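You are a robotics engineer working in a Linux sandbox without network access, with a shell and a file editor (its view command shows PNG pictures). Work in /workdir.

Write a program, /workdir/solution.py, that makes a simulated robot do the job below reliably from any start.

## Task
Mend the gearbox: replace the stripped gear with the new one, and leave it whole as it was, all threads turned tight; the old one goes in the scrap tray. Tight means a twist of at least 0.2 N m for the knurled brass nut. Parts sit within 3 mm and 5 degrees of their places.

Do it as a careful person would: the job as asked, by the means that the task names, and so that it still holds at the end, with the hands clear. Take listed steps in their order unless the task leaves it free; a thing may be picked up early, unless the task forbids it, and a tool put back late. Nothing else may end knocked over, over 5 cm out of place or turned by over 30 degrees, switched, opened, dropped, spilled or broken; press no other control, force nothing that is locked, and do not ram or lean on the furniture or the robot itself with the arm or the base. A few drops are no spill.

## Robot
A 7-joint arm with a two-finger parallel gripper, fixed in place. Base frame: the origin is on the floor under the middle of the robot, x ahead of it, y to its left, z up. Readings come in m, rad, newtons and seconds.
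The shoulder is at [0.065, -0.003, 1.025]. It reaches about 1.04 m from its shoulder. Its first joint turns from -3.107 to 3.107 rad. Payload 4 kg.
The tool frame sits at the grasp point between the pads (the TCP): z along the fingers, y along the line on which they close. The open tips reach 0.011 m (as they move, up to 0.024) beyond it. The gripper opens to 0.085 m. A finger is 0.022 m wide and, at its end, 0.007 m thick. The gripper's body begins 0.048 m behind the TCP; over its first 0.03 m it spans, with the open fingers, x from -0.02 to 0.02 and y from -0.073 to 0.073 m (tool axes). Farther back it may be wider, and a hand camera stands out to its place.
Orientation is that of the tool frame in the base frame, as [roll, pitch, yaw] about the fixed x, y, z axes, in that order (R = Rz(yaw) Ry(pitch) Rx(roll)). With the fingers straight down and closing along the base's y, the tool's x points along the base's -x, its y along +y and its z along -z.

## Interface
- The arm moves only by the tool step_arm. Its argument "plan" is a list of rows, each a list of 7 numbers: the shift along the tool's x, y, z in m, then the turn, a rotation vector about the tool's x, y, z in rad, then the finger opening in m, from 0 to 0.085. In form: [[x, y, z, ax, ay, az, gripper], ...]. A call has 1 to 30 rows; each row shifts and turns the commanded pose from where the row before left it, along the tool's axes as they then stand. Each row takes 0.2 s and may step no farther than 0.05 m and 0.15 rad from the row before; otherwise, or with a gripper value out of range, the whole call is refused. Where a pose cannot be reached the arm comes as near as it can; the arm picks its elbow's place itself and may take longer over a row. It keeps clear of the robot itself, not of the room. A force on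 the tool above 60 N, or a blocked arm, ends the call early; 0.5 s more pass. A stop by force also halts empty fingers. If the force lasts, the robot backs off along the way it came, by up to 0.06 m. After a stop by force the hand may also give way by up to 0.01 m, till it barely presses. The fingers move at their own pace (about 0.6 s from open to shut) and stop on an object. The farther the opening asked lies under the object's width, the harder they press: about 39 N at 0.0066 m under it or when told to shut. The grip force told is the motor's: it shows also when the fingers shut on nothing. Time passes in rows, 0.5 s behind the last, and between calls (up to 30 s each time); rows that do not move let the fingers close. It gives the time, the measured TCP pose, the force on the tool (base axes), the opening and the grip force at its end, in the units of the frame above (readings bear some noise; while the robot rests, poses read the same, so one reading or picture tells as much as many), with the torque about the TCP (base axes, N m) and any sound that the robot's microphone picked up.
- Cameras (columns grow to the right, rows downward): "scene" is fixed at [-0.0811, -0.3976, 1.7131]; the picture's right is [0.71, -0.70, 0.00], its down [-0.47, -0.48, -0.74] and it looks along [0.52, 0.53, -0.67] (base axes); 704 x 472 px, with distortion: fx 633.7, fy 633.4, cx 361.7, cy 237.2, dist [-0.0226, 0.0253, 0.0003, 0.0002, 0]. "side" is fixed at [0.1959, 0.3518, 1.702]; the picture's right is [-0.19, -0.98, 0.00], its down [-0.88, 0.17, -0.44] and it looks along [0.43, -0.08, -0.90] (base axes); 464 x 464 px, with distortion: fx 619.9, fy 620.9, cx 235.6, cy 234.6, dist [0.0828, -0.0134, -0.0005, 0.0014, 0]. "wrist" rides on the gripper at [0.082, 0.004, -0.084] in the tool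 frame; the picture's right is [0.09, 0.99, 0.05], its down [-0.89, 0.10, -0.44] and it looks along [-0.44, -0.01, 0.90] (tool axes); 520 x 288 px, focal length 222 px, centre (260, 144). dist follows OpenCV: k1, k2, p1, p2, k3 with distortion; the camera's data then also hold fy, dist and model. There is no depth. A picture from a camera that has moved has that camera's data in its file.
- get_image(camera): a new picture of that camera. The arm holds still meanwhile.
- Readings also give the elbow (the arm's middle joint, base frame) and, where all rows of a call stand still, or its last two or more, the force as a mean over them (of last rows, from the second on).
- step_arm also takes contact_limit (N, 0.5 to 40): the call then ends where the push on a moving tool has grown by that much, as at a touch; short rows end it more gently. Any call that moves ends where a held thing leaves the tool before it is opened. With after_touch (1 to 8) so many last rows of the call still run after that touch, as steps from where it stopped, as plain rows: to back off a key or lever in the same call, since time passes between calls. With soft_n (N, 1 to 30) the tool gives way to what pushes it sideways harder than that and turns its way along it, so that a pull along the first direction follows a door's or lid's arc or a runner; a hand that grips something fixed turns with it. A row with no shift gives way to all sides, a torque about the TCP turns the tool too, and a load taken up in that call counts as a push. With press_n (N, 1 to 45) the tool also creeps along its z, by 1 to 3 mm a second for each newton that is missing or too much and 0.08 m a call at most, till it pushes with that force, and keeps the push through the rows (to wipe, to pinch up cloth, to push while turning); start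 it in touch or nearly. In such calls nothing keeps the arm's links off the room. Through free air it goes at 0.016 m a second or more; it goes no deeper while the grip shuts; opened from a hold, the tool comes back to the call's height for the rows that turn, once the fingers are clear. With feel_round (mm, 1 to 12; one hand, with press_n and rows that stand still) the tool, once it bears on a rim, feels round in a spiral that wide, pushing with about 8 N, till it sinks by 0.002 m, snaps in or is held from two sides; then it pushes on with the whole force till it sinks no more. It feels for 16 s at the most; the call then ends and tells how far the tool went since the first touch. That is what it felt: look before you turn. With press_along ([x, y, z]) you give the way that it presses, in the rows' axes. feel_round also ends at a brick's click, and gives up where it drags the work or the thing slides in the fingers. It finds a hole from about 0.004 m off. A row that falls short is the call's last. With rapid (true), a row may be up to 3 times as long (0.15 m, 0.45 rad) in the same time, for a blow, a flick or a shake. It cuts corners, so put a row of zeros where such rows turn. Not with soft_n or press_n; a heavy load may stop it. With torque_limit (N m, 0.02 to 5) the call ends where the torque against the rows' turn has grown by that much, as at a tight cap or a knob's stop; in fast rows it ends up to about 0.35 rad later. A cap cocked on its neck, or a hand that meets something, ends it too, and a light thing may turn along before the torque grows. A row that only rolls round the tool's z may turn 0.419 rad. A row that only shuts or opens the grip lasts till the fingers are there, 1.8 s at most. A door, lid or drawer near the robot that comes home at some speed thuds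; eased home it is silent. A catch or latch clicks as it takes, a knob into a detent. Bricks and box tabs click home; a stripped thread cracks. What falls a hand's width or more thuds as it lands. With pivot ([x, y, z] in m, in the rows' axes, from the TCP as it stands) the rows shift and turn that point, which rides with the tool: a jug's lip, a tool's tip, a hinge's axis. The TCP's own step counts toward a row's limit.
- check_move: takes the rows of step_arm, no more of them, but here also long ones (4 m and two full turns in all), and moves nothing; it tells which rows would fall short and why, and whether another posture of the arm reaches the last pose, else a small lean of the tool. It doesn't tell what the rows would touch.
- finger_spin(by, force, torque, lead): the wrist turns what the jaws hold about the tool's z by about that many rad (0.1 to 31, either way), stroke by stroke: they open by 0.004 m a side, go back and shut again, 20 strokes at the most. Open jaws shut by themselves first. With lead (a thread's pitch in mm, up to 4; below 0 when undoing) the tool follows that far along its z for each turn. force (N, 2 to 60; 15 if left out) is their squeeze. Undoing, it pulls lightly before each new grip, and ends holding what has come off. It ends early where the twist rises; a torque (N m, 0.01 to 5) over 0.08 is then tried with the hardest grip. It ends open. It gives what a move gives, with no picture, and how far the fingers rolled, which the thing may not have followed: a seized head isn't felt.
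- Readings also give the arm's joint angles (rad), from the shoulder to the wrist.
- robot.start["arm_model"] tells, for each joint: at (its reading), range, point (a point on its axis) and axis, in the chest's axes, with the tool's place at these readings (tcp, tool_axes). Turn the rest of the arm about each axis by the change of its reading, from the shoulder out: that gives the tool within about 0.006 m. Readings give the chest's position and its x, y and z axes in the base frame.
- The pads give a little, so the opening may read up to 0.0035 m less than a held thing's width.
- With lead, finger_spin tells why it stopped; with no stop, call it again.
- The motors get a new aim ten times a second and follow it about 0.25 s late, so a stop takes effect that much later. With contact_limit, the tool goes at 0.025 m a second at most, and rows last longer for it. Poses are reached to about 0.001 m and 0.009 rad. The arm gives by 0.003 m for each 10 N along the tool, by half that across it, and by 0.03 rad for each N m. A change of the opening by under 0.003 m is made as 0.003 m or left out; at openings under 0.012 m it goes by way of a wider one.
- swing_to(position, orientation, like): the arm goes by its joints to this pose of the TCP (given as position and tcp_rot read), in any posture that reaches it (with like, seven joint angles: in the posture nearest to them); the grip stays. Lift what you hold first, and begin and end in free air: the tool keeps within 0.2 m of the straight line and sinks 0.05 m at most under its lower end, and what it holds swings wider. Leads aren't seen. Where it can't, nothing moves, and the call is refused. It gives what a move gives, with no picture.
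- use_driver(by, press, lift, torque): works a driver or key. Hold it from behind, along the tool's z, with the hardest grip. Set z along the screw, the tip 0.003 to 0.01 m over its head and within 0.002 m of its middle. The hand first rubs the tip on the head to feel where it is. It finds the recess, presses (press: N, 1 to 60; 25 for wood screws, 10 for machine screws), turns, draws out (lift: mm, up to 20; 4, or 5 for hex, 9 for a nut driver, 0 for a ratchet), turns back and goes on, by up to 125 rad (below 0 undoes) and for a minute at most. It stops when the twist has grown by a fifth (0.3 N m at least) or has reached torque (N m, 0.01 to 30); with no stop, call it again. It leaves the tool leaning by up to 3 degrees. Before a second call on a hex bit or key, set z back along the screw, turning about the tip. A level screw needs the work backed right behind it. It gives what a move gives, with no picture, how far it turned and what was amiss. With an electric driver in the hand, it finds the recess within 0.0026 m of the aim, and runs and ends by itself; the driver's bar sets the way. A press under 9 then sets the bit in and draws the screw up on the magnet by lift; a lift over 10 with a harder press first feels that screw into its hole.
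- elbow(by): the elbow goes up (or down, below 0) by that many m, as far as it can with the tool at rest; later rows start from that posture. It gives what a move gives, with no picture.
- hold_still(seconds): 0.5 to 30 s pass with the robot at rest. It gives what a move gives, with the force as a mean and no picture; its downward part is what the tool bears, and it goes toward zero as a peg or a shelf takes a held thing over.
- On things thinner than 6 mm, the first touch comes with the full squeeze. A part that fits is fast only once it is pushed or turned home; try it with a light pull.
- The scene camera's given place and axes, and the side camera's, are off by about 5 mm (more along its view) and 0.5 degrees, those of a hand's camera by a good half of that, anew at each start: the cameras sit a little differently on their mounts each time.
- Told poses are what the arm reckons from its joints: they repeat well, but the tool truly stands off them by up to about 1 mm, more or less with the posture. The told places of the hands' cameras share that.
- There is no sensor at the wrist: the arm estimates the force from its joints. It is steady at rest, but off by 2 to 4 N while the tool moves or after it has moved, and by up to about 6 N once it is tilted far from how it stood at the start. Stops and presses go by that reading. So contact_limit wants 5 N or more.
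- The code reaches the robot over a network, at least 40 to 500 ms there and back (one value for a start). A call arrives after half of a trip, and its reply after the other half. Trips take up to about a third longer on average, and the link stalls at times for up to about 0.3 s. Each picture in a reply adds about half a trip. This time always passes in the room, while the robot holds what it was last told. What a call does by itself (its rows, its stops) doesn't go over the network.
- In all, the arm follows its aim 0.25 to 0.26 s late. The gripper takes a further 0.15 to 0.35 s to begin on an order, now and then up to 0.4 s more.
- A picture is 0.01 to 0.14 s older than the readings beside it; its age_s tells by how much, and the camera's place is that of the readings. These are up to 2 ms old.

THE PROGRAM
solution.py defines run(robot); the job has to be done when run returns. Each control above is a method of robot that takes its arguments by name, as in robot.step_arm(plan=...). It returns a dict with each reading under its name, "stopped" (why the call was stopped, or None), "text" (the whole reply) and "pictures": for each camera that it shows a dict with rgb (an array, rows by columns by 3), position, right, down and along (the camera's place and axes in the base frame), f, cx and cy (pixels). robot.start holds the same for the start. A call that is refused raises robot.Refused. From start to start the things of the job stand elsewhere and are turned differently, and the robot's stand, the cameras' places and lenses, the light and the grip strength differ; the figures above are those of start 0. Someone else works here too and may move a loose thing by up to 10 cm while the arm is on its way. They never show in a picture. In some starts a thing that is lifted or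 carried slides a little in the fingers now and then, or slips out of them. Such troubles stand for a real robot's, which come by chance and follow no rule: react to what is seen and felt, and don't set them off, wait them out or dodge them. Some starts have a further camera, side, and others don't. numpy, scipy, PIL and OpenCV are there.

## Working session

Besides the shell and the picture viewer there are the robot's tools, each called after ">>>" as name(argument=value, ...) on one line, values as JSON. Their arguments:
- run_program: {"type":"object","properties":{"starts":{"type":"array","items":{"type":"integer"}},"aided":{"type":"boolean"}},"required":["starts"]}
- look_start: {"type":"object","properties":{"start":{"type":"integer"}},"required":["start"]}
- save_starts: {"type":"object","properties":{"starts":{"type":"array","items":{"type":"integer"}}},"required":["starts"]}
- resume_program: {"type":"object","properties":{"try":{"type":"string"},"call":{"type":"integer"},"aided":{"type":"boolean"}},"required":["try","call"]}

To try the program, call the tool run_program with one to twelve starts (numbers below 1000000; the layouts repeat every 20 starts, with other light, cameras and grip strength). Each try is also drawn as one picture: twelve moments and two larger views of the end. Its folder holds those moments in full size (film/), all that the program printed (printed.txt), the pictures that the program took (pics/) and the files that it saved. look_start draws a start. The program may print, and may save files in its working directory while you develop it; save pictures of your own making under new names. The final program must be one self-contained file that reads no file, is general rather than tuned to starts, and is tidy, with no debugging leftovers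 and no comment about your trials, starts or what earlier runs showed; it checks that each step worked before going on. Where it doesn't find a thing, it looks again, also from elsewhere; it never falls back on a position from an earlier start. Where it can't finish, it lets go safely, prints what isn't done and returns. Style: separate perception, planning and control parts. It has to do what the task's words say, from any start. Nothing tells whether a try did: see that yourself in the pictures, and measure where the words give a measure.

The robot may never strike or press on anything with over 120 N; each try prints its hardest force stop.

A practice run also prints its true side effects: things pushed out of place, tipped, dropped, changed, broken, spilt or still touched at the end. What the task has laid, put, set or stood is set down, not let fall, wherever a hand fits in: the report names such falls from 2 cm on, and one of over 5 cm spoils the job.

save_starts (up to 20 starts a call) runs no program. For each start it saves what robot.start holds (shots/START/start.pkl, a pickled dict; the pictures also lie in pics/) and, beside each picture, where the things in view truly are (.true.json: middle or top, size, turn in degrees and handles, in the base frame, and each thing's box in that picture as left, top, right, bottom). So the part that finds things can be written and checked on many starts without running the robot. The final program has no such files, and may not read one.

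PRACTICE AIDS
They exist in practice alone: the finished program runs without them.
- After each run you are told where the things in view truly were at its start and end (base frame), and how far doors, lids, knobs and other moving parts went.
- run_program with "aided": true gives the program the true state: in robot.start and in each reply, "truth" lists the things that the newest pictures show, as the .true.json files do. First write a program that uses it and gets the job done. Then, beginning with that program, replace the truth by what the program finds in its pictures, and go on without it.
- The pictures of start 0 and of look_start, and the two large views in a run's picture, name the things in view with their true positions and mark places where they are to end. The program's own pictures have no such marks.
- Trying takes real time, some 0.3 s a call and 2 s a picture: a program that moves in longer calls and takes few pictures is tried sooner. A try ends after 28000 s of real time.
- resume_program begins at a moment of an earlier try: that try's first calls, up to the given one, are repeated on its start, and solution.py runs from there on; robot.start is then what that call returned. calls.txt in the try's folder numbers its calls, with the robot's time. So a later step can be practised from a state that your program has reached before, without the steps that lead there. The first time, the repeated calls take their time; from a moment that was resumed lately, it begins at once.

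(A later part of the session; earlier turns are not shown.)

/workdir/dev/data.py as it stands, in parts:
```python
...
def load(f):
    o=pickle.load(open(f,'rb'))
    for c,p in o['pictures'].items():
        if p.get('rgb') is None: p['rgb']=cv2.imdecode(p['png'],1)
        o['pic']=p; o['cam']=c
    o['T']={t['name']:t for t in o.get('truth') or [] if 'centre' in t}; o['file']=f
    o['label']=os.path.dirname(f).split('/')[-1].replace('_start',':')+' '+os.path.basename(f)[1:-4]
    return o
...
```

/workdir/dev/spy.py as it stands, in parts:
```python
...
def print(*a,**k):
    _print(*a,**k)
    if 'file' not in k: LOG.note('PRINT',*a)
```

```bash
cd /workdir && grep -E '^(29|30|31) |find_gearbox' runs/030_start205/log.txt | cut -c1-250; sed -n '/^62 /,$p' runs/030_start205/log.txt | grep -E 'finger_spin|feel_to<take|  #' | head -32| cut -c1-380; echo; grep -E '^(29|30|31) |find_gearbox' runs/030_start214/log.txt | cut -c1-250;  grep -E 'finger_spin|on_stud|PRINT|start_thread|thread_on' runs/030_start214/log.txt | head -40 | cut -c1-380
```

```text
  # find_gearbox  [686.5 121.9 787.9 y-93 t0] 2.3s
  # find_gearbox  [687.3 121.9 787.8 y-93 t0] 0.8s
29 46.2  measure_gearbox  [0.6874, 0.1223, 0.8425] [-3.138, 0.0, 1.518] F [-2.0, -0.5, 1.4] M 0.1 w 0.0 32.8   
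30 48.4  measure_gearbox {'contact_limit': 6} [0.6876, 0.1221, 0.8345] [-3.138, 0.0, 1.518] F [-2.2, 0.3, 3.7] M 0.24 w 0.0 32.7  stopped in row 8: TOUCH 
31 49.2  measure_gearbox  [0.6868, 0.122, 0.8431] [-3.14, 0.0, 1.518] F [-1.5, 0.5, -0.6] M 0.02 w 0.0 32.3   
67 96.6  feel_to<take {'contact_limit': 6} [0.6867, 0.1217, 0.8132] [-3.142, 0.002, 1.517] F [0.2, -0.6, 1.5] M -0.06 w 0.0375 0.0   
68 109.2 finger_spin _spin<unscrew {'by': -31.0, 'force': 40, 'lead': -1.0} [0.6873, 0.1215, 0.8137] [-3.14, 0.002, 1.728] F [-0.6, 0.8, 0.3] M -0.16 w 0.036 0.1 {'fingers rolled': -0.227, 'strokes': 2} it turns too hard, or the strokes slip, at about 2.05 N m 
  # PRINT Trying again: the nut did not come off in the fingers.
  # on_stud brass nut  [687.4 122.1 797.2 y-94 t0] 0.0s
  # grasp brass nut  ('[687.2 121.9 813.7 y117 t180]', 'G[0.0 0.0 16.5 y-150 t180]') 0.1s
83 129.1  feel_to<take {'contact_limit': 6} [0.6874, 0.1221, 0.8137] [3.14, -0.003, 2.044] F [-0.7, -0.2, 2.3] M 0.16 w 0.0381 0.0   
84 142.1 finger_spin _spin<unscrew {'by': -31.0, 'force': 40, 'lead': -1.0} [0.6874, 0.1207, 0.8145] [-3.141, -0.007, 1.817] F [-1.0, 0.1, 0.7] M -0.17 w 0.0459 0.1 {'fingers rolled': -0.087, 'strokes': 2} it turns too hard, or the strokes slip, at about 1.47 N m 
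  # PRINT Trying again: the nut did not come off in the fingers.
  # on_stud brass nut  [687.4 122.1 797.2 y-93 t0] 0.0s
  # grasp brass nut  ('[687.2 121.9 813.7 y57 t180]', 'G[0.0 0.0 16.5 y150 t180]') 0.1s
99 161.8  feel_to<take {'contact_limit': 6} [0.6871, 0.1219, 0.8131] [-3.138, 0.004, 0.993] F [-1.0, -0.4, 2.1] M -0.05 w 0.0381 0.1   
100 176.0 finger_spin _spin<unscrew {'by': -31.0, 'force': 40, 'lead': -1.0} [0.6874, 0.1221, 0.8147] [3.14, 0.004, 1.712] F [-1.3, -0.9, 1.1] M -0.1 w 0.0468 0.1 {'fingers rolled': -0.524, 'strokes': 2} it turns too hard, or the strokes slip, at about 2.01 N m 
  # PRINT Trying again: the nut did not come off in the fingers.
  # on_stud brass nut  [687.5 122.1 797.2 y-93 t0] 0.0s
  # grasp brass nut  ('[687.2 121.9 813.7 y162 t180]', 'G[0.0 0.0 16.5 y-105 t180]') 0.1s
117 199.4  feel_to<take {'contact_limit': 6} [0.6876, 0.1218, 0.8192] [3.141, -0.003, 2.828] F [-1.8, -1.1, 2.7] M -0.16 w 0.0384 0.1  stopped in row 9: TOUCH 
  # PRINT Trying again: the fingers can't get down round the brass nut.
  # on_stud brass nut  [687.3 122.2 797.2 y-94 t0] 0.0s
  # grasp brass nut  ('[687.2 121.9 813.7 y12 t180]', 'G[0.0 0.0 16.5 y105 t180]') 0.2s
133 221.2  feel_to<take {'contact_limit': 6} [0.6872, 0.122, 0.8194] [-3.142, 0.0, 0.208] F [-1.3, -1.1, 1.6] M 0.03 w 0.0381 0.0  stopped in row 9: TOUCH 
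  # PRINT Trying again: the fingers can't get down round the brass nut.
  # on_stud brass nut  [687.4 122.3 797.2 y-93 t0] 0.0s
  # grasp brass nut  ('[687.2 121.9 813.7 y-18 t180]', 'G[0.0 0.0 16.5 y75 t180]') 0.1s
151 245.3  feel_to<take {'contact_limit': 6} [0.6875, 0.1216, 0.8192] [3.141, 0.002, -0.314] F [-0.9, -1.3, 2.6] M -0.15 w 0.0381 0.8  stopped in row 9: TOUCH 
  # PRINT Trying again: the fingers can't get down round the brass nut.
  # on_stud brass nut  [687.4 122.3 797.2 y-94 t0] 0.0s
  # grasp brass nut  ('[687.2 121.9 813.7 y87 t180]', 'G[0.0 0.0 16.5 y180 t180]') 0.1s
167 267.7  feel_to<take {'contact_limit': 6} [0.6875, 0.1222, 0.8133] [3.141, -0.002, 1.517] F [-0.4, -0.7, 3.2] M 0.04 w 0.0384 0.2   
168 280.3 finger_spin _spin<unscrew {'by': -31.0, 'force': 40, 'lead': -1.0} [0.6875, 0.1225, 0.8141] [3.138, 0.0, 1.73] F [0.0, 0.6, 0.8] M 0.07 w 0.0357 0.1 {'fingers rolled': -0.122, 'strokes': 2} it turns too hard, or the strokes slip, at about 1.86 N m 
  # PRINT Trying again: the nut did not come off in the fingers.
  # on_stud brass nut  [687.5 122.1 797.2 y-93 t0] 0.0s
  # grasp brass nut  ('[687.2 121.9 813.7 y-48 t180]', 'G[0.0 0.0 16.5 y45 t180]') 0.2s

  # find_gearbox  [605.1 103.5 795.9 y-94 t0] 2.3s
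  # find_gearbox  [600.0 100.6 798.7 y-94 t0] 0.8s
29 52.1  measure_gearbox  [0.6001, 0.1006, 0.854] [3.138, -0.002, 1.503] F [1.6, 0.9, -0.3] M -0.1 w 0.0 33.0   
30 55.6  measure_gearbox {'contact_limit': 6} [0.6001, 0.0999, 0.8352] [3.138, -0.002, 1.503] F [0.7, -0.2, -1.8] M 0.03 w 0.0 33.4  stopped in row 13: TOUCH 
31 56.6  measure_gearbox  [0.6003, 0.1001, 0.8535] [3.138, -0.002, 1.503] F [0.2, 1.5, -0.9] M -0.02 w 0.0 33.3   
68 174.3 finger_spin _spin<unscrew {'by': -31.0, 'force': 40, 'lead': -1.0} [0.5992, 0.1018, 0.8221] [3.141, -0.007, -2.689] F [2.1, 0.1, -0.5] M 0.05 w 0.036 0.2 {'fingers rolled': -11.519, 'strokes': 5}  ('q', [-0.209, 0.939, -0.768, 1.403, 0.688, 1.082, 2.911])
69 250.2 finger_spin _spin<unscrew {'by': -31.0, 'force': 40, 'lead': -1.0} [0.5985, 0.1017, 0.8233] [-3.131, 0.0, -2.683] F [-0.1, -2.1, -1.2] M 0.07 w 0.036 0.0 {'fingers rolled': -12.566, 'strokes': 5}  ('q', [-0.225, 0.946, -0.808, 1.417, 0.735, 1.091, 2.883])
70 305.1 finger_spin _spin<unscrew {'by': -31.0, 'force': 40, 'lead': -1.0} [0.599, 0.101, 0.8301] [3.138, 0.012, -2.681] F [-0.2, 0.7, -2.6] M -0.16 w 0.0245 41.1 {'fingers rolled': -9.425, 'strokes': 4} it has come off its thread and is still held ('q', [-0.25, 0.942, -0.84, 1.419, 0.737, 1.096, 2.89])
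168 462.0  feel_to<thread_on {'contact_limit': 8} [0.6, 0.1001, 0.7987] [3.14, -0.005, 1.616] F [2.6, -1.2, 0.1] M 0.15 w 0.0187 35.3  stopped in row 20: TOUCH 
  # on_stud new gear  [600.3 100.4 769.4 y-94 t0] 0.0s
197 499.1  feel_to<thread_on {'contact_limit': 8} [0.601, 0.1076, 0.8109] [-3.14, 0.0, 1.496] F [1.4, -0.4, 0.3] M -0.01 w 0.0209 34.3  stopped in row 13: TOUCH 
  # on_stud bearing bridge  [601.1 106.9 790.1 y-94 t0] 0.0s
225 535.6  feel_to<thread_on {'contact_limit': 8} [0.5999, 0.1008, 0.8274] [3.14, -0.003, 1.419] F [0.8, 0.2, 0.9] M 0.08 w 0.0245 40.8  stopped in row 8: TOUCH 
226 538.4  press_and_turn<start_thread {'press_n': 5} [0.6004, 0.1005, 0.8277] [3.14, -0.005, 0.121] F [-1.0, 0.7, 6.5] M -0.07 w 0.0245 40.6   ('q', [0.354, 0.789, 0.304, 1.438, -0.262, 0.949, 0.136])
227 540.8  start_thread<screw_on {'contact_limit': 15} [0.6004, 0.1005, 0.8277] [3.14, -0.003, 0.121] F [2.6, 1.4, -7.3] M -0.1 w 0.0245 39.8   ('q', [0.354, 0.787, 0.304, 1.438, -0.26, 0.949, 0.134])
228 542.4  start_thread<screw_on  [0.6004, 0.1005, 0.8277] [3.14, -0.005, 0.122] F [-1.6, 0.6, 3.9] M -0.05 w 0.0245 39.8   ('q', [0.354, 0.789, 0.302, 1.438, -0.26, 0.949, 0.136])
  # start_thread  True 0.0s
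229 605.0 finger_spin _spin<tighten {'by': 31.0, 'force': 20, 'lead': 1.0, 'torque': 0.35} [0.5999, 0.1002, 0.831] [-3.138, 0.015, 3.084] F [0.2, 3.6, 0.6] M 0.0 w 0.036 0.0 {'fingers rolled': 15.882, 'strokes': 6}  ('q', [0.634, 0.89, 0.836, 1.463, -0.702, 1.087, -2.862])
230 676.6 finger_spin _spin<tighten {'by': 31.0, 'force': 20, 'lead': 1.0, 'torque': 0.35} [0.6002, 0.1004, 0.8372] [-3.135, -0.021, -0.047] F [0.7, 1.1, 0.7] M 0.11 w 0.0 32.7 {'fingers rolled': 9.425, 'strokes': 5} the grip shut on nothing 
  # on_stud brass nut  [600.0 100.7 807.5 y-94 t3] 0.0s
247 763.6 finger_spin _spin<unscrew {'by': -31.0, 'force': 40, 'lead': -1.0} [0.5998, 0.1019, 0.8248] [3.126, -0.04, -2.676] F [0.7, 0.9, -2.1] M -0.03 w 0.0364 0.0 {'fingers rolled': -11.519, 'strokes': 5}  ('q', [-0.197, 0.953, -0.763, 1.353, 0.658, 1.14, 2.958])
248 837.5 finger_spin _spin<unscrew {'by': -31.0, 'force': 40, 'lead': -1.0} [0.5995, 0.1019, 0.826] [3.129, -0.04, -2.667] F [1.3, 1.5, 1.2] M -0.04 w 0.0356 0.0 {'fingers rolled': -12.566, 'strokes': 5}  ('q', [-0.215, 0.969, -0.81, 1.353, 0.702, 1.161, 2.939])
249 856.8 finger_spin _spin<unscrew {'by': -31.0, 'force': 40, 'lead': -1.0} [0.6001, 0.1018, 0.8307] [3.133, -0.04, -2.665] F [2.2, 0.7, -0.5] M 0.02 w 0.0236 40.7 {'fingers rolled': -3.142, 'strokes': 2} it has come off its thread and is still held ('q', [-0.215, 0.963, -0.815, 1.346, 0.702, 1.173, 2.941])
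258 871.9  feel_to<thread_on {'contact_limit': 8} [0.5998, 0.1002, 0.8263] [-3.14, -0.016, 1.489] F [1.4, 0.8, 0.1] M 0.05 w 0.0236 40.1  stopped in row 8: TOUCH 
259 874.6  press_and_turn<start_thread {'press_n': 5} [0.5997, 0.1004, 0.8266] [3.14, -0.017, 0.19] F [-0.4, -1.0, 3.8] M 0.01 w 0.0236 41.0   ('q', [0.356, 0.782, 0.302, 1.457, -0.265, 0.927, 0.211])
260 877.0  start_thread<screw_on {'contact_limit': 15} [0.5997, 0.1004, 0.8266] [3.14, -0.016, 0.19] F [2.8, -0.3, -9.0] M -0.02 w 0.0236 41.1   ('q', [0.354, 0.78, 0.302, 1.457, -0.264, 0.927, 0.211])
261 878.6  start_thread<screw_on  [0.5997, 0.1004, 0.8266] [3.14, -0.017, 0.19] F [-1.1, -1.1, 1.3] M -0.01 w 0.0236 41.0   ('q', [0.354, 0.782, 0.302, 1.457, -0.264, 0.927, 0.211])
  # start_thread  True 0.0s
262 940.9 finger_spin _spin<tighten {'by': 31.0, 'force': 20, 'lead': 1.0, 'torque': 0.35} [0.5991, 0.1008, 0.8304] [-3.131, 0.021, 2.983] F [1.4, 0.7, -1.5] M -0.02 w 0.0356 0.0 {'fingers rolled': 16.057, 'strokes': 6}  ('q', [0.653, 0.899, 0.862, 1.468, -0.717, 1.089, -2.957])
263 1011.1 finger_spin _spin<tighten {'by': 31.0, 'force': 20, 'lead': 1.0, 'torque': 0.35} [0.6002, 0.1009, 0.8357] [-3.135, -0.026, -0.161] F [1.0, -0.3, -0.3] M -0.09 w 0.0 33.0 {'fingers rolled': 12.566, 'strokes': 5} the grip shut on nothing 
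  # on_stud brass nut  [599.9 100.7 807.4 y-94 t2] 0.0s
280 1100.0 finger_spin _spin<unscrew {'by': -31.0, 'force': 40, 'lead': -1.0} [0.6001, 0.1019, 0.8246] [3.128, -0.033, -2.679] F [0.8, 0.3, -2.3] M 0.01 w 0.0364 0.0 {'fingers rolled': -11.519, 'strokes': 5}  ('q', [-0.201, 0.951, -0.764, 1.36, 0.661, 1.131, 2.951])
281 1174.9 finger_spin _spin<unscrew {'by': -31.0, 'force': 40, 'lead': -1.0} [0.6, 0.1023, 0.8257] [-3.134, -0.033, -2.674] F [1.8, 1.0, -0.9] M -0.04 w 0.0356 0.1 {'fingers rolled': -12.566, 'strokes': 5}  ('q', [-0.206, 0.958, -0.799, 1.367, 0.712, 1.147, 2.916])
282 1210.8 finger_spin _spin<unscrew {'by': -31.0, 'force': 40, 'lead': -1.0} [0.5993, 0.1018, 0.8303] [-3.134, -0.033, -2.676] F [1.7, -0.5, -2.7] M -0.21 w 0.0236 40.5 {'fingers rolled': -6.283, 'strokes': 3} it has come off its thread and is still held ('q', [-0.209, 0.955, -0.812, 1.363, 0.716, 1.159, 2.913])
291 1225.3  feel_to<thread_on {'contact_limit': 8} [0.5997, 0.1002, 0.8267] [3.14, -0.013, 1.497] F [-0.8, -0.2, 7.5] M -0.1 w 0.0236 40.2   
292 1228.1  press_and_turn<start_thread {'press_n': 5} [0.5996, 0.1004, 0.827] [3.14, -0.015, 0.202] F [-0.7, 0.3, 4.4] M 0.07 w 0.0236 41.5   
293 1230.7  start_thread<screw_on {'contact_limit': 15} [0.5996, 0.1004, 0.827] [3.138, -0.014, 0.202] F [2.8, 1.3, -9.0] M 0.06 w 0.0236 41.5   
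294 1232.2  start_thread<screw_on  [0.5996, 0.1004, 0.827] [3.14, -0.015, 0.202] F [-1.1, 0.7, 1.2] M 0.05 w 0.0236 40.4   
  # start_thread  True 0.0s
295 1295.3 finger_spin _spin<tighten {'by': 31.0, 'force': 20, 'lead': 1.0, 'torque': 0.35} [0.6001, 0.1005, 0.8316] [3.138, 0.009, 2.985] F [0.3, 1.0, -2.4] M -0.28 w 0.0356 0.0 {'fingers rolled': 16.057, 'strokes': 6}  ('q', [0.634, 0.899, 0.852, 1.456, -0.721, 1.107, -2.948])
296 1352.8 finger_spin _spin<tighten {'by': 31.0, 'force': 20, 'lead': 1.0, 'torque': 0.35} [0.6008, 0.1, 0.8358] [-3.122, -0.005, -0.164] F [-0.2, 1.1, -0.8] M -0.04 w 0.0 33.3 {'fingers rolled': 9.425, 'strokes': 4} the grip shut on nothing 
  # on_stud brass nut  [599.9 100.7 808.0 y-95 t2] 0.0s
313 1439.2 finger_spin _spin<unscrew {'by': -31.0, 'force': 40, 'lead': -1.0} [0.5995, 0.1019, 0.8255] [3.138, -0.028, -2.691] F [1.0, 1.7, 0.1] M -0.1 w 0.0367 0.0 {'fingers rolled': -11.519, 'strokes': 5}  ('q', [-0.199, 0.944, -0.764, 1.372, 0.672, 1.122, 2.929])
314 1513.8 finger_spin _spin<unscrew {'by': -31.0, 'force': 40, 'lead': -1.0} [0.5991, 0.1022, 0.8266] [-3.128, -0.019, -2.688] F [2.7, -0.4, -0.7] M -0.08 w 0.0356 0.1 {'fingers rolled': -12.566, 'strokes': 5}  ('q', [-0.208, 0.948, -0.798, 1.388, 0.719, 1.126, 2.89])
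315 1533.7 finger_spin _spin<unscrew {'by': -31.0, 'force': 40, 'lead': -1.0} [0.6, 0.1019, 0.8313] [-3.128, -0.018, -2.69] F [2.7, 0.8, -0.5] M -0.12 w 0.0236 40.9 {'fingers rolled': -3.142, 'strokes': 2} it has come off its thread and is still held ('q', [-0.211, 0.944, -0.806, 1.382, 0.719, 1.136, 2.892])
```

```bash
cd /workdir && grep -E '^(29|30|31) |find_gearbox' runs/030_start201/log.txt | cut -c1-250; sed -n '/^62 /,/^76 /p' runs/030_start201/log.txt | cut -c1-380; cat > dev/t_box2.py <<'E'
import sys,glob,pickle,numpy as np
np.set_printoptions(precision=1,suppress=True,linewidth=200)
for run in sorted(sum((glob.glob('/workdir/runs/'+a) for a in sys.argv[1:]),[])):
    f=sorted(glob.glob(run+'/state*.pkl'))
    if not f: continue
    s=pickle.load(open(f[0],'rb')); st=pickle.load(open(run+'/start.pkl','rb'))
    T={t['name']:t for t in st['truth'] if 'centre' in t}
    b=T['bearing bridge']; n=T['knurled brass nut']
    true=np.array([*n['centre'][:2],b['centre'][2]+b['size'][2]/2])
    print(run[-12:],(s['box']['origin']-true)*1e3,'scale %.3f true %.3f'%(s['box']['scale'],max(b['size'])/0.122),'nut-bridge %.1f'%((n['centre'][2]-b['centre'][2])*1e3),s['mount']*1e3)
E
python3 dev/t_box2.py '024*' '027*' '030*'
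```

```text
  # find_gearbox  [638.5 263.8 803.7 y-93 t0] 2.8s
  # find_gearbox  [635.4 262.3 805.1 y-93 t0] 0.7s
29 50.2  measure_gearbox  [0.6353, 0.2622, 0.8598] [-3.141, 0.0, 1.522] F [-0.8, 1.2, 0.2] M -0.04 w 0.0 33.4   
30 54.0  measure_gearbox {'contact_limit': 6} [0.6355, 0.2625, 0.8371] [-3.141, 0.0, 1.522] F [-0.8, 1.3, 1.8] M -0.06 w 0.0 33.1  stopped in row 15: TOUCH 
31 55.0  measure_gearbox  [0.6357, 0.2625, 0.8597] [-3.141, -0.002, 1.522] F [0.4, 0.6, -0.5] M -0.06 w 0.0 33.2   
62 96.9  set_fingers<travel  [0.6894, 0.0446, 1.0643] [-3.14, -0.002, -0.045] F [-1.0, 2.7, 1.8] M -0.01 w 0.0397 0.0   
63 98.9  cross<travel  [0.6624, 0.1538, 1.0172] [3.141, 0.004, 0.738] F [-0.5, 0.1, 1.1] M -0.04 w 0.0397 0.0   
64 100.2 swing_to swing<cross  [0.6623, 0.1534, 1.0169] [-3.14, 0.002, 0.735] F [-0.5, 0.8, 0.4] M -0.01 w 0.0397 0.1   
65 102.2  cross<travel  [0.6355, 0.2623, 0.9696] [3.14, 0.001, 1.529] F [-0.3, 0.8, 1.0] M 0.0 w 0.0397 0.0   
66 103.6 swing_to swing<cross  [0.6352, 0.2625, 0.97] [3.141, 0.0, 1.525] F [-0.6, 1.5, 0.3] M 0.05 w 0.0397 0.0   
67 105.7  travel<take  [0.6356, 0.2623, 0.8491] [3.141, 0.0, 1.525] F [0.0, 2.1, 1.0] M -0.05 w 0.0397 0.0   
68 108.3  feel_to<take {'contact_limit': 6} [0.6352, 0.2622, 0.8244] [3.141, 0.002, 1.525] F [-0.7, 1.7, 1.8] M -0.02 w 0.0397 0.1   
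69 185.8 finger_spin _spin<unscrew {'by': -31.0, 'force': 40, 'lead': -1.0} [0.6351, 0.2623, 0.8274] [3.134, 0.007, -2.845] F [-0.5, 1.8, 0.2] M -0.02 w 0.0383 0.0 {'fingers rolled': -14.486, 'strokes': 6}  ('q', [0.173, 1.044, -0.627, 1.026, 0.565, 1.216, 2.704])
70 258.1 finger_spin _spin<unscrew {'by': -31.0, 'force': 40, 'lead': -1.0} [0.6353, 0.2622, 0.8292] [3.129, -0.002, -2.676] F [-1.4, 1.9, 0.5] M -0.08 w 0.0383 0.0 {'fingers rolled': -12.741, 'strokes': 5}  ('q', [0.154, 1.066, -0.695, 1.004, 0.616, 1.257, 2.855])
71 329.9 finger_spin _spin<unscrew {'by': -31.0, 'force': 40, 'lead': -1.0} [0.6354, 0.2629, 0.8314] [-3.138, -0.002, -2.679] F [-1.6, 1.0, -0.4] M 0.02 w 0.0383 0.1 {'fingers rolled': -12.566, 'strokes': 5}  ('q', [0.166, 1.059, -0.684, 1.005, 0.621, 1.26, 2.843])
72 349.4 finger_spin _spin<unscrew {'by': -31.0, 'force': 40, 'lead': -1.0} [0.6355, 0.2626, 0.8372] [3.141, 0.002, -2.681] F [-1.7, 1.0, 0.1] M -0.13 w 0.0259 41.4 {'fingers rolled': -3.142, 'strokes': 2} it has come off its thread and is still held ('q', [0.161, 1.052, -0.689, 1.002, 0.618, 1.265, 2.845])
73 351.0  feel_to<_unwind {'contact_limit': 25} [0.6359, 0.2621, 0.8473] [3.141, 0.002, -2.681] F [-1.6, 0.2, 0.6] M -0.02 w 0.0259 41.7   ('q', [0.161, 1.042, -0.693, 0.991, 0.613, 1.286, 2.85])
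74 355.0  _unwind<unscrew  [0.6358, 0.2619, 0.8478] [-3.141, 0.002, 1.456] F [-1.8, 1.6, -0.4] M 0.02 w 0.0259 42.0   
75 356.1 elbow _unwind<unscrew {'by': 0.2} [0.6358, 0.2617, 0.8472] [-3.141, 0.002, 1.457] F [-1.8, 1.6, -0.1] M 0.02 w 0.0259 42.2 {'out of reach, approached as far as the arm can': 'row 1'}  
76 357.1  set_fingers<close_on  [0.6358, 0.2617, 0.8474] [-3.141, 0.002, 1.457] F [-1.8, 1.6, -0.1] M 0.02 w 0.0259 41.2   
024_start120 [0.7 0.7 0.2] scale 0.994 true 1.000 nut-bridge 14.0 [ 2.1  1.2  2.2 -6.6  1.6  3.3]
024_start121 [ 0.2 -0.  -0.3] scale 1.029 true 1.033 nut-bridge 13.0 [ 1.9  1.1 -5.3  3.9 -1.4  8.9]
024_start122 [-0.1  0.4 -0.8] scale 1.009 true 1.016 nut-bridge 12.0 [ 4.8 -1.2  1.1 -3.6  1.3  1.8]
024_start123 [ 0.4 -0.6 -1. ] scale 0.983 true 0.992 nut-bridge 13.0 [ 0.9  2.2  5.8  1.7 -4.1  1.3]
024_start124 [-0.5  0.2  0.1] scale 0.954 true 0.959 nut-bridge 12.0 [ 1.6  2.2  5.  -3.9  0.4  1.2]
024_start125 [-0.6  0.4 -0.4] scale 0.972 true 0.975 nut-bridge 12.0 [-2.   1.4 -4.   0.8  1.   4.1]
024_start126 [-0.1 -0.9 -0.8] scale 0.998 true 1.000 nut-bridge 12.0 [ 1.7 -0.1  4.1  1.2 -1.1 -5.2]
024_start127 [ 0.1  0.1 -0.7] scale 0.985 true 0.992 nut-bridge 12.0 [ 0.   0.5 -2.   5.  -0.6  4.5]
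024_start128 [0.  0.1 0.2] scale 0.974 true 0.975 nut-bridge 12.0 [ 0.9  1.1 -3.7 -0.8  2.9 -1.1]
024_start129 [-0.3  0.4 -0.1] scale 1.004 true 1.008 nut-bridge 13.0 [ 1.7 -1.6 -4.4 -1.9 -0.5  2.4]
024_start143 [ 0.9 -0.   0.2] scale 0.994 true 0.992 nut-bridge 13.0 [-1.8 -1.6  4.2 -1.5  4.6  5.8]
024_start146 [-0.  -0.7 -1. ] scale 0.991 true 1.000 nut-bridge 12.0 [ 2.7 -2.2 -2.2 -3.1  1.8  0.2]
/027_start30 [ 0.4 -0.7  0.3] scale 0.958 true 0.967 nut-bridge 13.0 [-2.4 -0.8 -0.6 -4.1 -0.3 -1.8]
/027_start31 [ 0.3 -0.1 -0.4] scale 0.999 true 1.000 nut-bridge 13.0 [-1.7 -0.1 -0.2 -0.2  0.5  1.6]
/027_start32 [-0.7 -0.4 -0.3] scale 0.964 true 0.967 nut-bridge 12.0 [ 2.7  2.9  4.7 -1.5 -0.6  4. ]
/027_start33 [-0.9 -0.2 -0.9] scale 0.968 true 0.967 nut-bridge 11.0 [ 2.2  5.  -1.8  3.3  0.7  3.8]
/027_start34 [ 0.2 -0.2 -0.5] scale 0.971 true 0.975 nut-bridge 13.0 [ 1.4  0.9 -3.2  3.2 -3.9 -1.6]
/027_start35 [-0.2  1.1  0.1] scale 0.951 true 0.959 nut-bridge 13.0 [ 0.3  0.9 -1.9  2.5 -1.6 -1.8]
/027_start36 [ 0.3  1.1 -0.9] scale 0.999 true 1.008 nut-bridge 12.0 [ 0.  -3.9  3.1  4.5 -0.5 -2.7]
/027_start37 [-0.4  0.5 -0.9] scale 1.007 true 1.008 nut-bridge 12.0 [ 1.3  0.1 -3.3 -2.4 -2.8 -1.2]
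/027_start38 [-0.3 -0.5 -0.2] scale 0.964 true 0.967 nut-bridge 12.0 [ 2.4  1.1  1.5  0.6 -1.9  3.1]
/027_start39 [ 0.5 -0.3 -1.3] scale 1.001 true 1.000 nut-bridge 11.0 [ 2.8  1.7 -1.5  1.1  3.8  8.6]
/027_start56 [0.1 0.4 0. ] scale 1.002 true 1.008 nut-bridge 12.0 [ 1.7 -0.9 -0.2  4.1 -0.8  4.3]
/027_start57 [ 0.3  0.9 -0.4] scale 1.005 true 1.008 nut-bridge 12.0 [-1.   0.8  4.7  0.1  0.6 -5.8]
030_start201 [ 0.5  0.3 -0.2] scale 1.032 true 1.033 nut-bridge 13.0 [-1.1 -0.4  7.5 -2.8  6.8  0.6]
030_start205 [-0.8 -0.1 -8.9] scale 0.977 true 0.975 nut-bridge 12.0 [ 0.8 -2.8 -1.6  1.7 -1.5 -1.8]
030_start214 [-0.  -1.4 -1.5] scale 0.976 true 0.975 nut-bridge 13.0 [ 1.7  3.1  5.6 10.9  3.   4.7]
```

```bash
cd /workdir && cat > dev/t_spin.py <<'E'
import sys,glob,pickle,re,numpy as np
for run in sorted(sum((glob.glob('/workdir/runs/'+a) for a in sys.argv[1:]),[])):
    f=sorted(glob.glob(run+'/state*.pkl'))
    if not f: continue
    s=pickle.load(open(f[0],'rb')); z0=s['box']['origin'][2]+0.0098*s['box']['scale']+0.0164
    out=[]; prev=None; n=0
    for l in open(run+'/log.txt'):
        if not re.match(r'\d+ [\d.]+ ',l): continue
        z=lambda l:(eval(re.search(r'\[[-\d., ]+\]',l).group(0))[2]-z0)*1e3
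        if 'finger_spin' in l:
            if 'finger_spin' not in prev: n+=1; out.append('| %s %.1f F%s'%('U' if 'unscrew' in l else 'T',z(prev),re.search(r'F \[.*?, .*?, (.*?)\]',prev).group(1)))
            if n>2: out.pop(); break
            out.append('(%.0f/%s) %.1f'%(float(re.search(r"rolled': ([-\d.]+)",l).group(1)),re.search(r"strokes': (\d+)",l).group(1),z(l)))
        prev=l
    print(run[-7:],*out)
E
python3 dev/t_spin.py '023*' '024*' '026*' '027*' '030*'; cat > solution.py <<'E'
def run(robot):
    print(robot.start['text'])
    print([t for t in robot.get_image(camera='wrist')['truth'] if 'nut' in t['name']])
E
```

```text
tart100 | U -0.2 F-1.6 (-15/6) 3.7 (-13/5) 11.3
tart104 | U -0.1 F-0.3 (-14/6) 3.4 (-13/5) 6.4 (-13/5) 9.0 (-3/2) 14.3
tart109 | U -0.3 F-0.8 (-15/6) 1.9 (-13/5) 3.4 (-3/2) 9.4 | T 6.1 F3.2 (16/6) 5.2 (16/6) 4.0 (3/4) 4.0
start22 | U -0.3 F1.9 (-15/6) 3.3 (-13/5) 6.0 (-13/5) 8.3 (-6/3) 14.0 | T 7.2 F-0.8 (16/6) 5.1 (16/6) 3.0 (10/6) -0.5
start65 | U -0.0 F0.2 (-11/6) 2.0 (-13/5) 4.0 (-13/5) 10.3 | T 5.3 F2.8 (16/6) 4.8 (16/6) 2.9 (1/3) 2.8
start81 | U -0.5 F1.2 (-14/6) 4.0 (-13/5) 5.5 (-13/5) 7.4 (-6/5) 12.3 | T 6.8 F0.1 (16/6) 3.8 (16/6) 2.0 (8/5) -0.1
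start82 | U 0.1 F0.6 (-12/6) 2.1 (-13/5) 3.5 (-13/5) 4.9 (-9/4) 11.9 | T 6.6 F2.8 (16/6) 5.2 (16/6) 4.8 (10/6) 3.8
start83 | U -0.3 F0.0 (-14/6) 3.9 (-13/5) 5.8 (-9/4) 12.2 | T 6.2 F2.8 (15/6) 3.5 (16/6) -0.2 (10/6) -1.2
start85 | U 0.0 F0.3 (-14/6) 2.9 (-13/5) 4.6 (-9/4) 11.8 | T 5.7 F3.3 (16/6) 3.9 (16/6) 0.5 (2/3) 0.2
start86 | U 0.4 F0.9 (-14/6) 1.7 (-13/5) 3.7 (-9/4) 10.6 | U 6.2 F0.3 (-5/4) 13.5
start87 | U -0.2 F2.6 (-15/6) 3.1 (-13/5) 3.9 (-13/5) 10.5
start88 | U -0.3 F-0.5 (-14/6) 2.5 (-13/5) 4.7 (-6/3) 10.5 | T 5.1 F2.4 (16/6) 2.8 (15/7) 0.1
tart120 | U -0.0 F1.2 (-15/6) 2.8 (-13/5) 9.3 | T 6.5 F1.7 (16/6) 5.0 (16/6) 3.8 (2/3) 3.0
tart121 | U -0.4 F1.6 (-14/6) 2.6 (-13/5) 4.6 (-13/5) 6.8 (-3/2) 12.3 | T 6.9 F1.8 (16/6) 5.5 (16/6) 3.9 (8/5) 3.0
tart122 | U -0.3 F1.2 (-12/6) 2.1 (-13/5) 4.3 (-13/5) 6.4 (-9/4) 12.2 | T 7.2 F1.9 (16/6) 4.5 (16/6) 2.4 (10/6) 0.4
tart123 | U 0.3 F1.0 (-14/6) 2.4 (-13/5) 4.6 (-9/4) 10.6 | T 6.6 F3.0 (15/6) 4.2 (16/6) 2.6 (10/6) -0.4
tart124 | U 0.4 F0.6 (-14/6) 3.2 (-13/5) 5.2 (-13/5) 6.9 (-3/2) 12.2 | T 6.8 F-0.3 (16/6) 4.4 (16/6) 2.3 (11/6) 0.6
tart125 | U 0.2 F2.1 (-11/6) 3.1 (-13/5) 5.4 (-13/5) 12.8 | T 4.4 F-0.4 (16/6) 2.3 (16/6) -0.7 (1/3) -0.9
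tart126 | U -0.1 F3.9 (-14/6) 2.0 (-13/5) 3.7 (-9/4) 9.9 | T 6.5 F0.7 (16/6) 4.9 (16/6) 2.3 (7/5) 0.8
tart127 | U -0.3 F-0.4 (-15/6) 3.0 (-13/5) 5.0 (-13/5) 11.5 | T 6.3 F1.5 (16/6) 5.0 (16/6) 3.4 (7/5) 3.6
tart128 | U 0.2 F1.0 (-11/6) 2.6 (-13/5) 4.7 (-10/4) 10.7 | T 5.0 F1.8 (16/6) 3.0 (15/7) 0.6
tart129 | U -0.2 F1.6 (-15/6) 3.1 (-13/5) 5.1 (-3/2) 10.9 | T 5.7 F1.4 (16/6) 2.3 (16/6) -0.5 (3/4) -1.2
tart143 | U 0.1 F-1.8 (-14/6) 3.8 (-13/5) 7.0 (-9/4) 14.1 | T 6.3 F-0.6 (15/6) 3.9 (16/6) 1.7 (10/6) -0.2
tart146 | U -0.2 F0.9 (-14/6) 3.5 (-13/5) 5.4 (-9/4) 11.8 | T 6.4 F3.2 (16/6) 3.7 (16/6) 1.0 (7/5) -0.4
start10 | U 0.0 F2.6 (-15/6) 4.4 (-13/5) 6.8 (-3/2) 12.2 | T 6.3 F4.1 (16/6) 2.9 (16/6) 0.1 (8/5) -1.1
start16 | U -0.2 F0.0 (-12/6) 2.0 (-13/5) 4.0 (-9/4) 11.2 | T 5.1 F4.6 (16/6) 3.4 (15/7) 0.1
start17 | U -0.0 F0.9 (-15/6) 2.9 (-13/5) 5.1 (-6/3) 10.8 | T 5.8 F3.4 (16/6) 3.8 (16/6) 2.0 (2/3) 2.0
start30 | U -0.3 F1.6 (-12/5) 2.3 (-13/5) 4.2 (-6/3) 10.1 | T 6.8 F1.6 (16/6) 5.0 (16/6) 4.4 (8/5) 3.9
start31 | U -0.2 F2.4 (-15/6) 3.8 (-13/5) 5.8 (-3/2) 11.1 | T 5.0 F2.5 (16/6) 3.0 (15/7) 0.5
start32 | U -0.5 F1.0 (-14/6) 2.7 (-13/5) 4.5 (-6/3) 10.2 | T 5.1 F1.2 (16/6) 3.9 (14/7) 4.0
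start33 | U -0.2 F1.3 (-12/6) 3.1 (-13/5) 5.7 (-13/5) 8.1 (-9/4) 14.7 | T 6.4 F2.5 (16/6) 5.2 (16/6) 2.2 (11/6) 0.5
start34 | U -0.2 F1.4 (-15/6) 3.7 (-13/5) 7.2 (-6/3) 13.5 | T 7.2 F1.0 (16/6) 3.3 (16/6) 0.7 (10/6) -0.9
start35 | U -0.2 F0.1 (-14/6) 3.2 (-13/5) 5.9 (-9/4) 12.2 | T 6.9 F1.8 (16/6) 5.2 (16/6) 3.6 (11/6) 3.1
start36 | U 0.4 F-2.9 (-12/6) 2.4 (-13/5) 4.2 (-9/4) 11.0 | T 5.3 F1.8 (16/6) 2.3 (14/7) 0.1
start37 | U -0.3 F1.2 (-15/6) 2.6 (-13/5) 5.3 (-6/3) 11.4 | T 5.9 F1.5 (16/6) 3.5 (16/6) 1.6 (2/3) 0.4
start38 | U -0.9 F1.2 (-15/6) 2.6 (-13/5) 4.2 (-13/5) 7.1 (-3/2) 12.6 | T 6.8 F1.6 (16/6) 4.5 (16/6) 2.6 (14/7) 0.1 (0/2) 0.2
start39 | U -0.2 F-0.3 (-14/6) 2.0 (-13/5) 4.3 (-13/5) 6.3 (-3/2) 11.7 | T 6.0 F-1.4 (16/6) 3.6 (16/6) 1.8 (8/5) -0.1
start56 | U -0.2 F-1.8 (-12/5) 1.5 (-13/5) 3.9 (-9/4) 10.2 | T 5.1 F3.0 (16/6) 3.4 (15/7) 0.2
start57 | U 0.1 F1.4 (-15/6) 3.2 (-13/5) 5.0 (-6/3) 10.7 | T 6.0 F2.1 (16/6) 3.9 (16/6) 1.2 (2/3) 0.4
tart201 | U 0.1 F1.8 (-14/6) 3.1 (-13/5) 4.9 (-13/5) 7.1 (-3/2) 12.9 | T 6.6 F-0.1 (16/6) 5.2 (16/6) 2.0 (8/5) 0.5
tart205 | U -0.4 F1.5 (-0/2) 0.1 | U 0.1 F2.3 (-0/2) 0.9
tart214 | U 0.0 F-1.0 (-12/5) 1.1 (-13/5) 2.3 (-9/4) 9.1 | T 6.7 F3.9 (16/6) 10.0 (9/5) 16.2
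```

>>> resume_program(try="028_start201", call=71, aided=true)

```text
start 201: the program ran to its end; ended at 333 s after 1 calls; force stops 0; side effects: the hand isn't clear of gd bridge; picture: runs/031_start201/film.png
truly, at the start (base frame, m): output gear middle [0.633, 0.218, 0.777], turned -93.0 degrees; new gear middle [0.629, 0.127, 0.744], turned -61.0 degrees; bearing bridge middle [0.636, 0.27, 0.793], turned -93.0 degrees; knurled brass nut middle [0.635, 0.262, 0.806], turned -93.0 degrees; stripped gear middle [0.635, 0.262, 0.777], turned -93.0 degrees; scrap tray top [0.616, -0.01, 0.738], turned -98.0 degrees
truly, at the end (base frame, m): output gear middle [0.633, 0.218, 0.777], turned -93.0 degrees; new gear middle [0.629, 0.127, 0.744], turned -61.0 degrees; bearing bridge middle [0.636, 0.27, 0.793], turned -93.0 degrees; knurled brass nut middle [0.635, 0.262, 0.812], turned 23.0 degrees; stripped gear middle [0.635, 0.262, 0.777], turned -93.0 degrees; scrap tray top [0.616, -0.01, 0.738], turned -98.0 degrees; leaflet middle [0.843, 0.339, 0.87], turned -92.0 degrees; scrap tray middle [0.616, -0.01, 0.745], turned -98.0 degrees; square pillar middle [0.707, -0.097, 0.801], turned -116.0 degrees; pillar stand middle [0.707, -0.097, 0.744], turned -116.0 degrees; knurled nut middle [0.5, -0.105, 0.741], turned -63.0 degrees; red lamp middle [0.589, -0.148, 0.746], turned -103.0 degrees
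time_s: 332.5
position: [0.6352, 0.2624, 0.8345]
tcp_rot: [3.133, -0.007, -2.681]
wrist_force: [-1.9, 2.0, 0.2]
mean force: [-1.78, 2.06, 0.08]
moment: [-0.26, -0.15, -0.1]
gripper_width: 0.0389
grip_force: 0.2
joint angles: [0.157, 1.065, -0.696, 0.99, 0.616, 1.278, 2.852]
elbow: [0.4218, 0.0511, 1.233]
chest position: [-0.0003, 0.0001, 1.0248]
chest axes: [[1.0, 0.0, 0.0], [0.0, 1.0, 0.0], [0.0, 0.0, 1.0]]
fingers rolled: -12.566
strokes: 5
[{'name': 'knurled brass nut', 'centre': [0.635, 0.262, 0.812], 'size': [0.026, 0.026, 0.015], 'yaw': 23.0, 'tilt': 0, 'foot_top_z': [0.805, 0.82]}, {'name': 'knurled nut', 'centre': [0.5, -0.105, 0.741], 'size': [0.028, 0.028, 0.015], 'yaw': -63.0, 'tilt': 0, 'foot_top_z': [0.734, 0.749]}]
```

>>> resume_program(try="028_start201", call=74, aided=true)

```text
start 201: the program ran to its end; ended at 529 s after 1 calls; force stops 0; side effects: the hand isn't clear of gd bridge; picture: runs/032_start201/film.png
truly, at the start (base frame, m): output gear middle [0.633, 0.218, 0.777], turned -93.0 degrees; new gear middle [0.629, 0.127, 0.744], turned -61.0 degrees; bearing bridge middle [0.636, 0.27, 0.793], turned -93.0 degrees; knurled brass nut middle [0.635, 0.262, 0.806], turned -93.0 degrees; stripped gear middle [0.635, 0.262, 0.777], turned -93.0 degrees; scrap tray top [0.616, -0.01, 0.738], turned -98.0 degrees
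truly, at the end (base frame, m): output gear middle [0.633, 0.218, 0.777], turned -93.0 degrees; new gear middle [0.629, 0.127, 0.744], turned -61.0 degrees; bearing bridge middle [0.636, 0.27, 0.793], turned -93.0 degrees; knurled brass nut middle [0.635, 0.262, 0.812], turned -158.0 degrees; stripped gear middle [0.635, 0.262, 0.777], turned -93.0 degrees; scrap tray top [0.616, -0.01, 0.738], turned -98.0 degrees; leaflet middle [0.843, 0.339, 0.87], turned -92.0 degrees; scrap tray middle [0.616, -0.01, 0.745], turned -98.0 degrees; square pillar middle [0.707, -0.097, 0.801], turned -116.0 degrees; pillar stand middle [0.707, -0.097, 0.744], turned -116.0 degrees; knurled nut middle [0.5, -0.105, 0.741], turned -63.0 degrees; red lamp middle [0.589, -0.148, 0.746], turned -103.0 degrees
time_s: 528.4
position: [0.6351, 0.262, 0.8371]
tcp_rot: [-3.129, 0.003, 0.907]
wrist_force: [-1.0, 2.0, 1.0]
mean force: [-0.93, 2.16, 1.08]
moment: [-0.26, -0.07, 0.07]
gripper_width: 0.0389
grip_force: 0.2
joint angles: [0.368, 0.965, -0.129, 1.002, 0.105, 1.19, 0.428]
elbow: [0.3838, 0.1191, 1.265]
chest position: [-0.0003, 0.0001, 1.0248]
chest axes: [[1.0, 0.0, 0.0], [0.0, 1.0, 0.0], [0.0, 0.0, 1.0]]
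fingers rolled: -3.368
strokes: 6
stopped: it turns too hard, or the strokes slip, at about 0.58 N m
[{'name': 'knurled brass nut', 'centre': [0.635, 0.262, 0.812], 'size': [0.026, 0.026, 0.015], 'yaw': -158.0, 'tilt': 0, 'foot_top_z': [0.805, 0.82]}, {'name': 'knurled nut', 'centre': [0.5, -0.105, 0.741], 'size': [0.028, 0.028, 0.015], 'yaw': -63.0, 'tilt': 0, 'foot_top_z': [0.734, 0.749]}]
```

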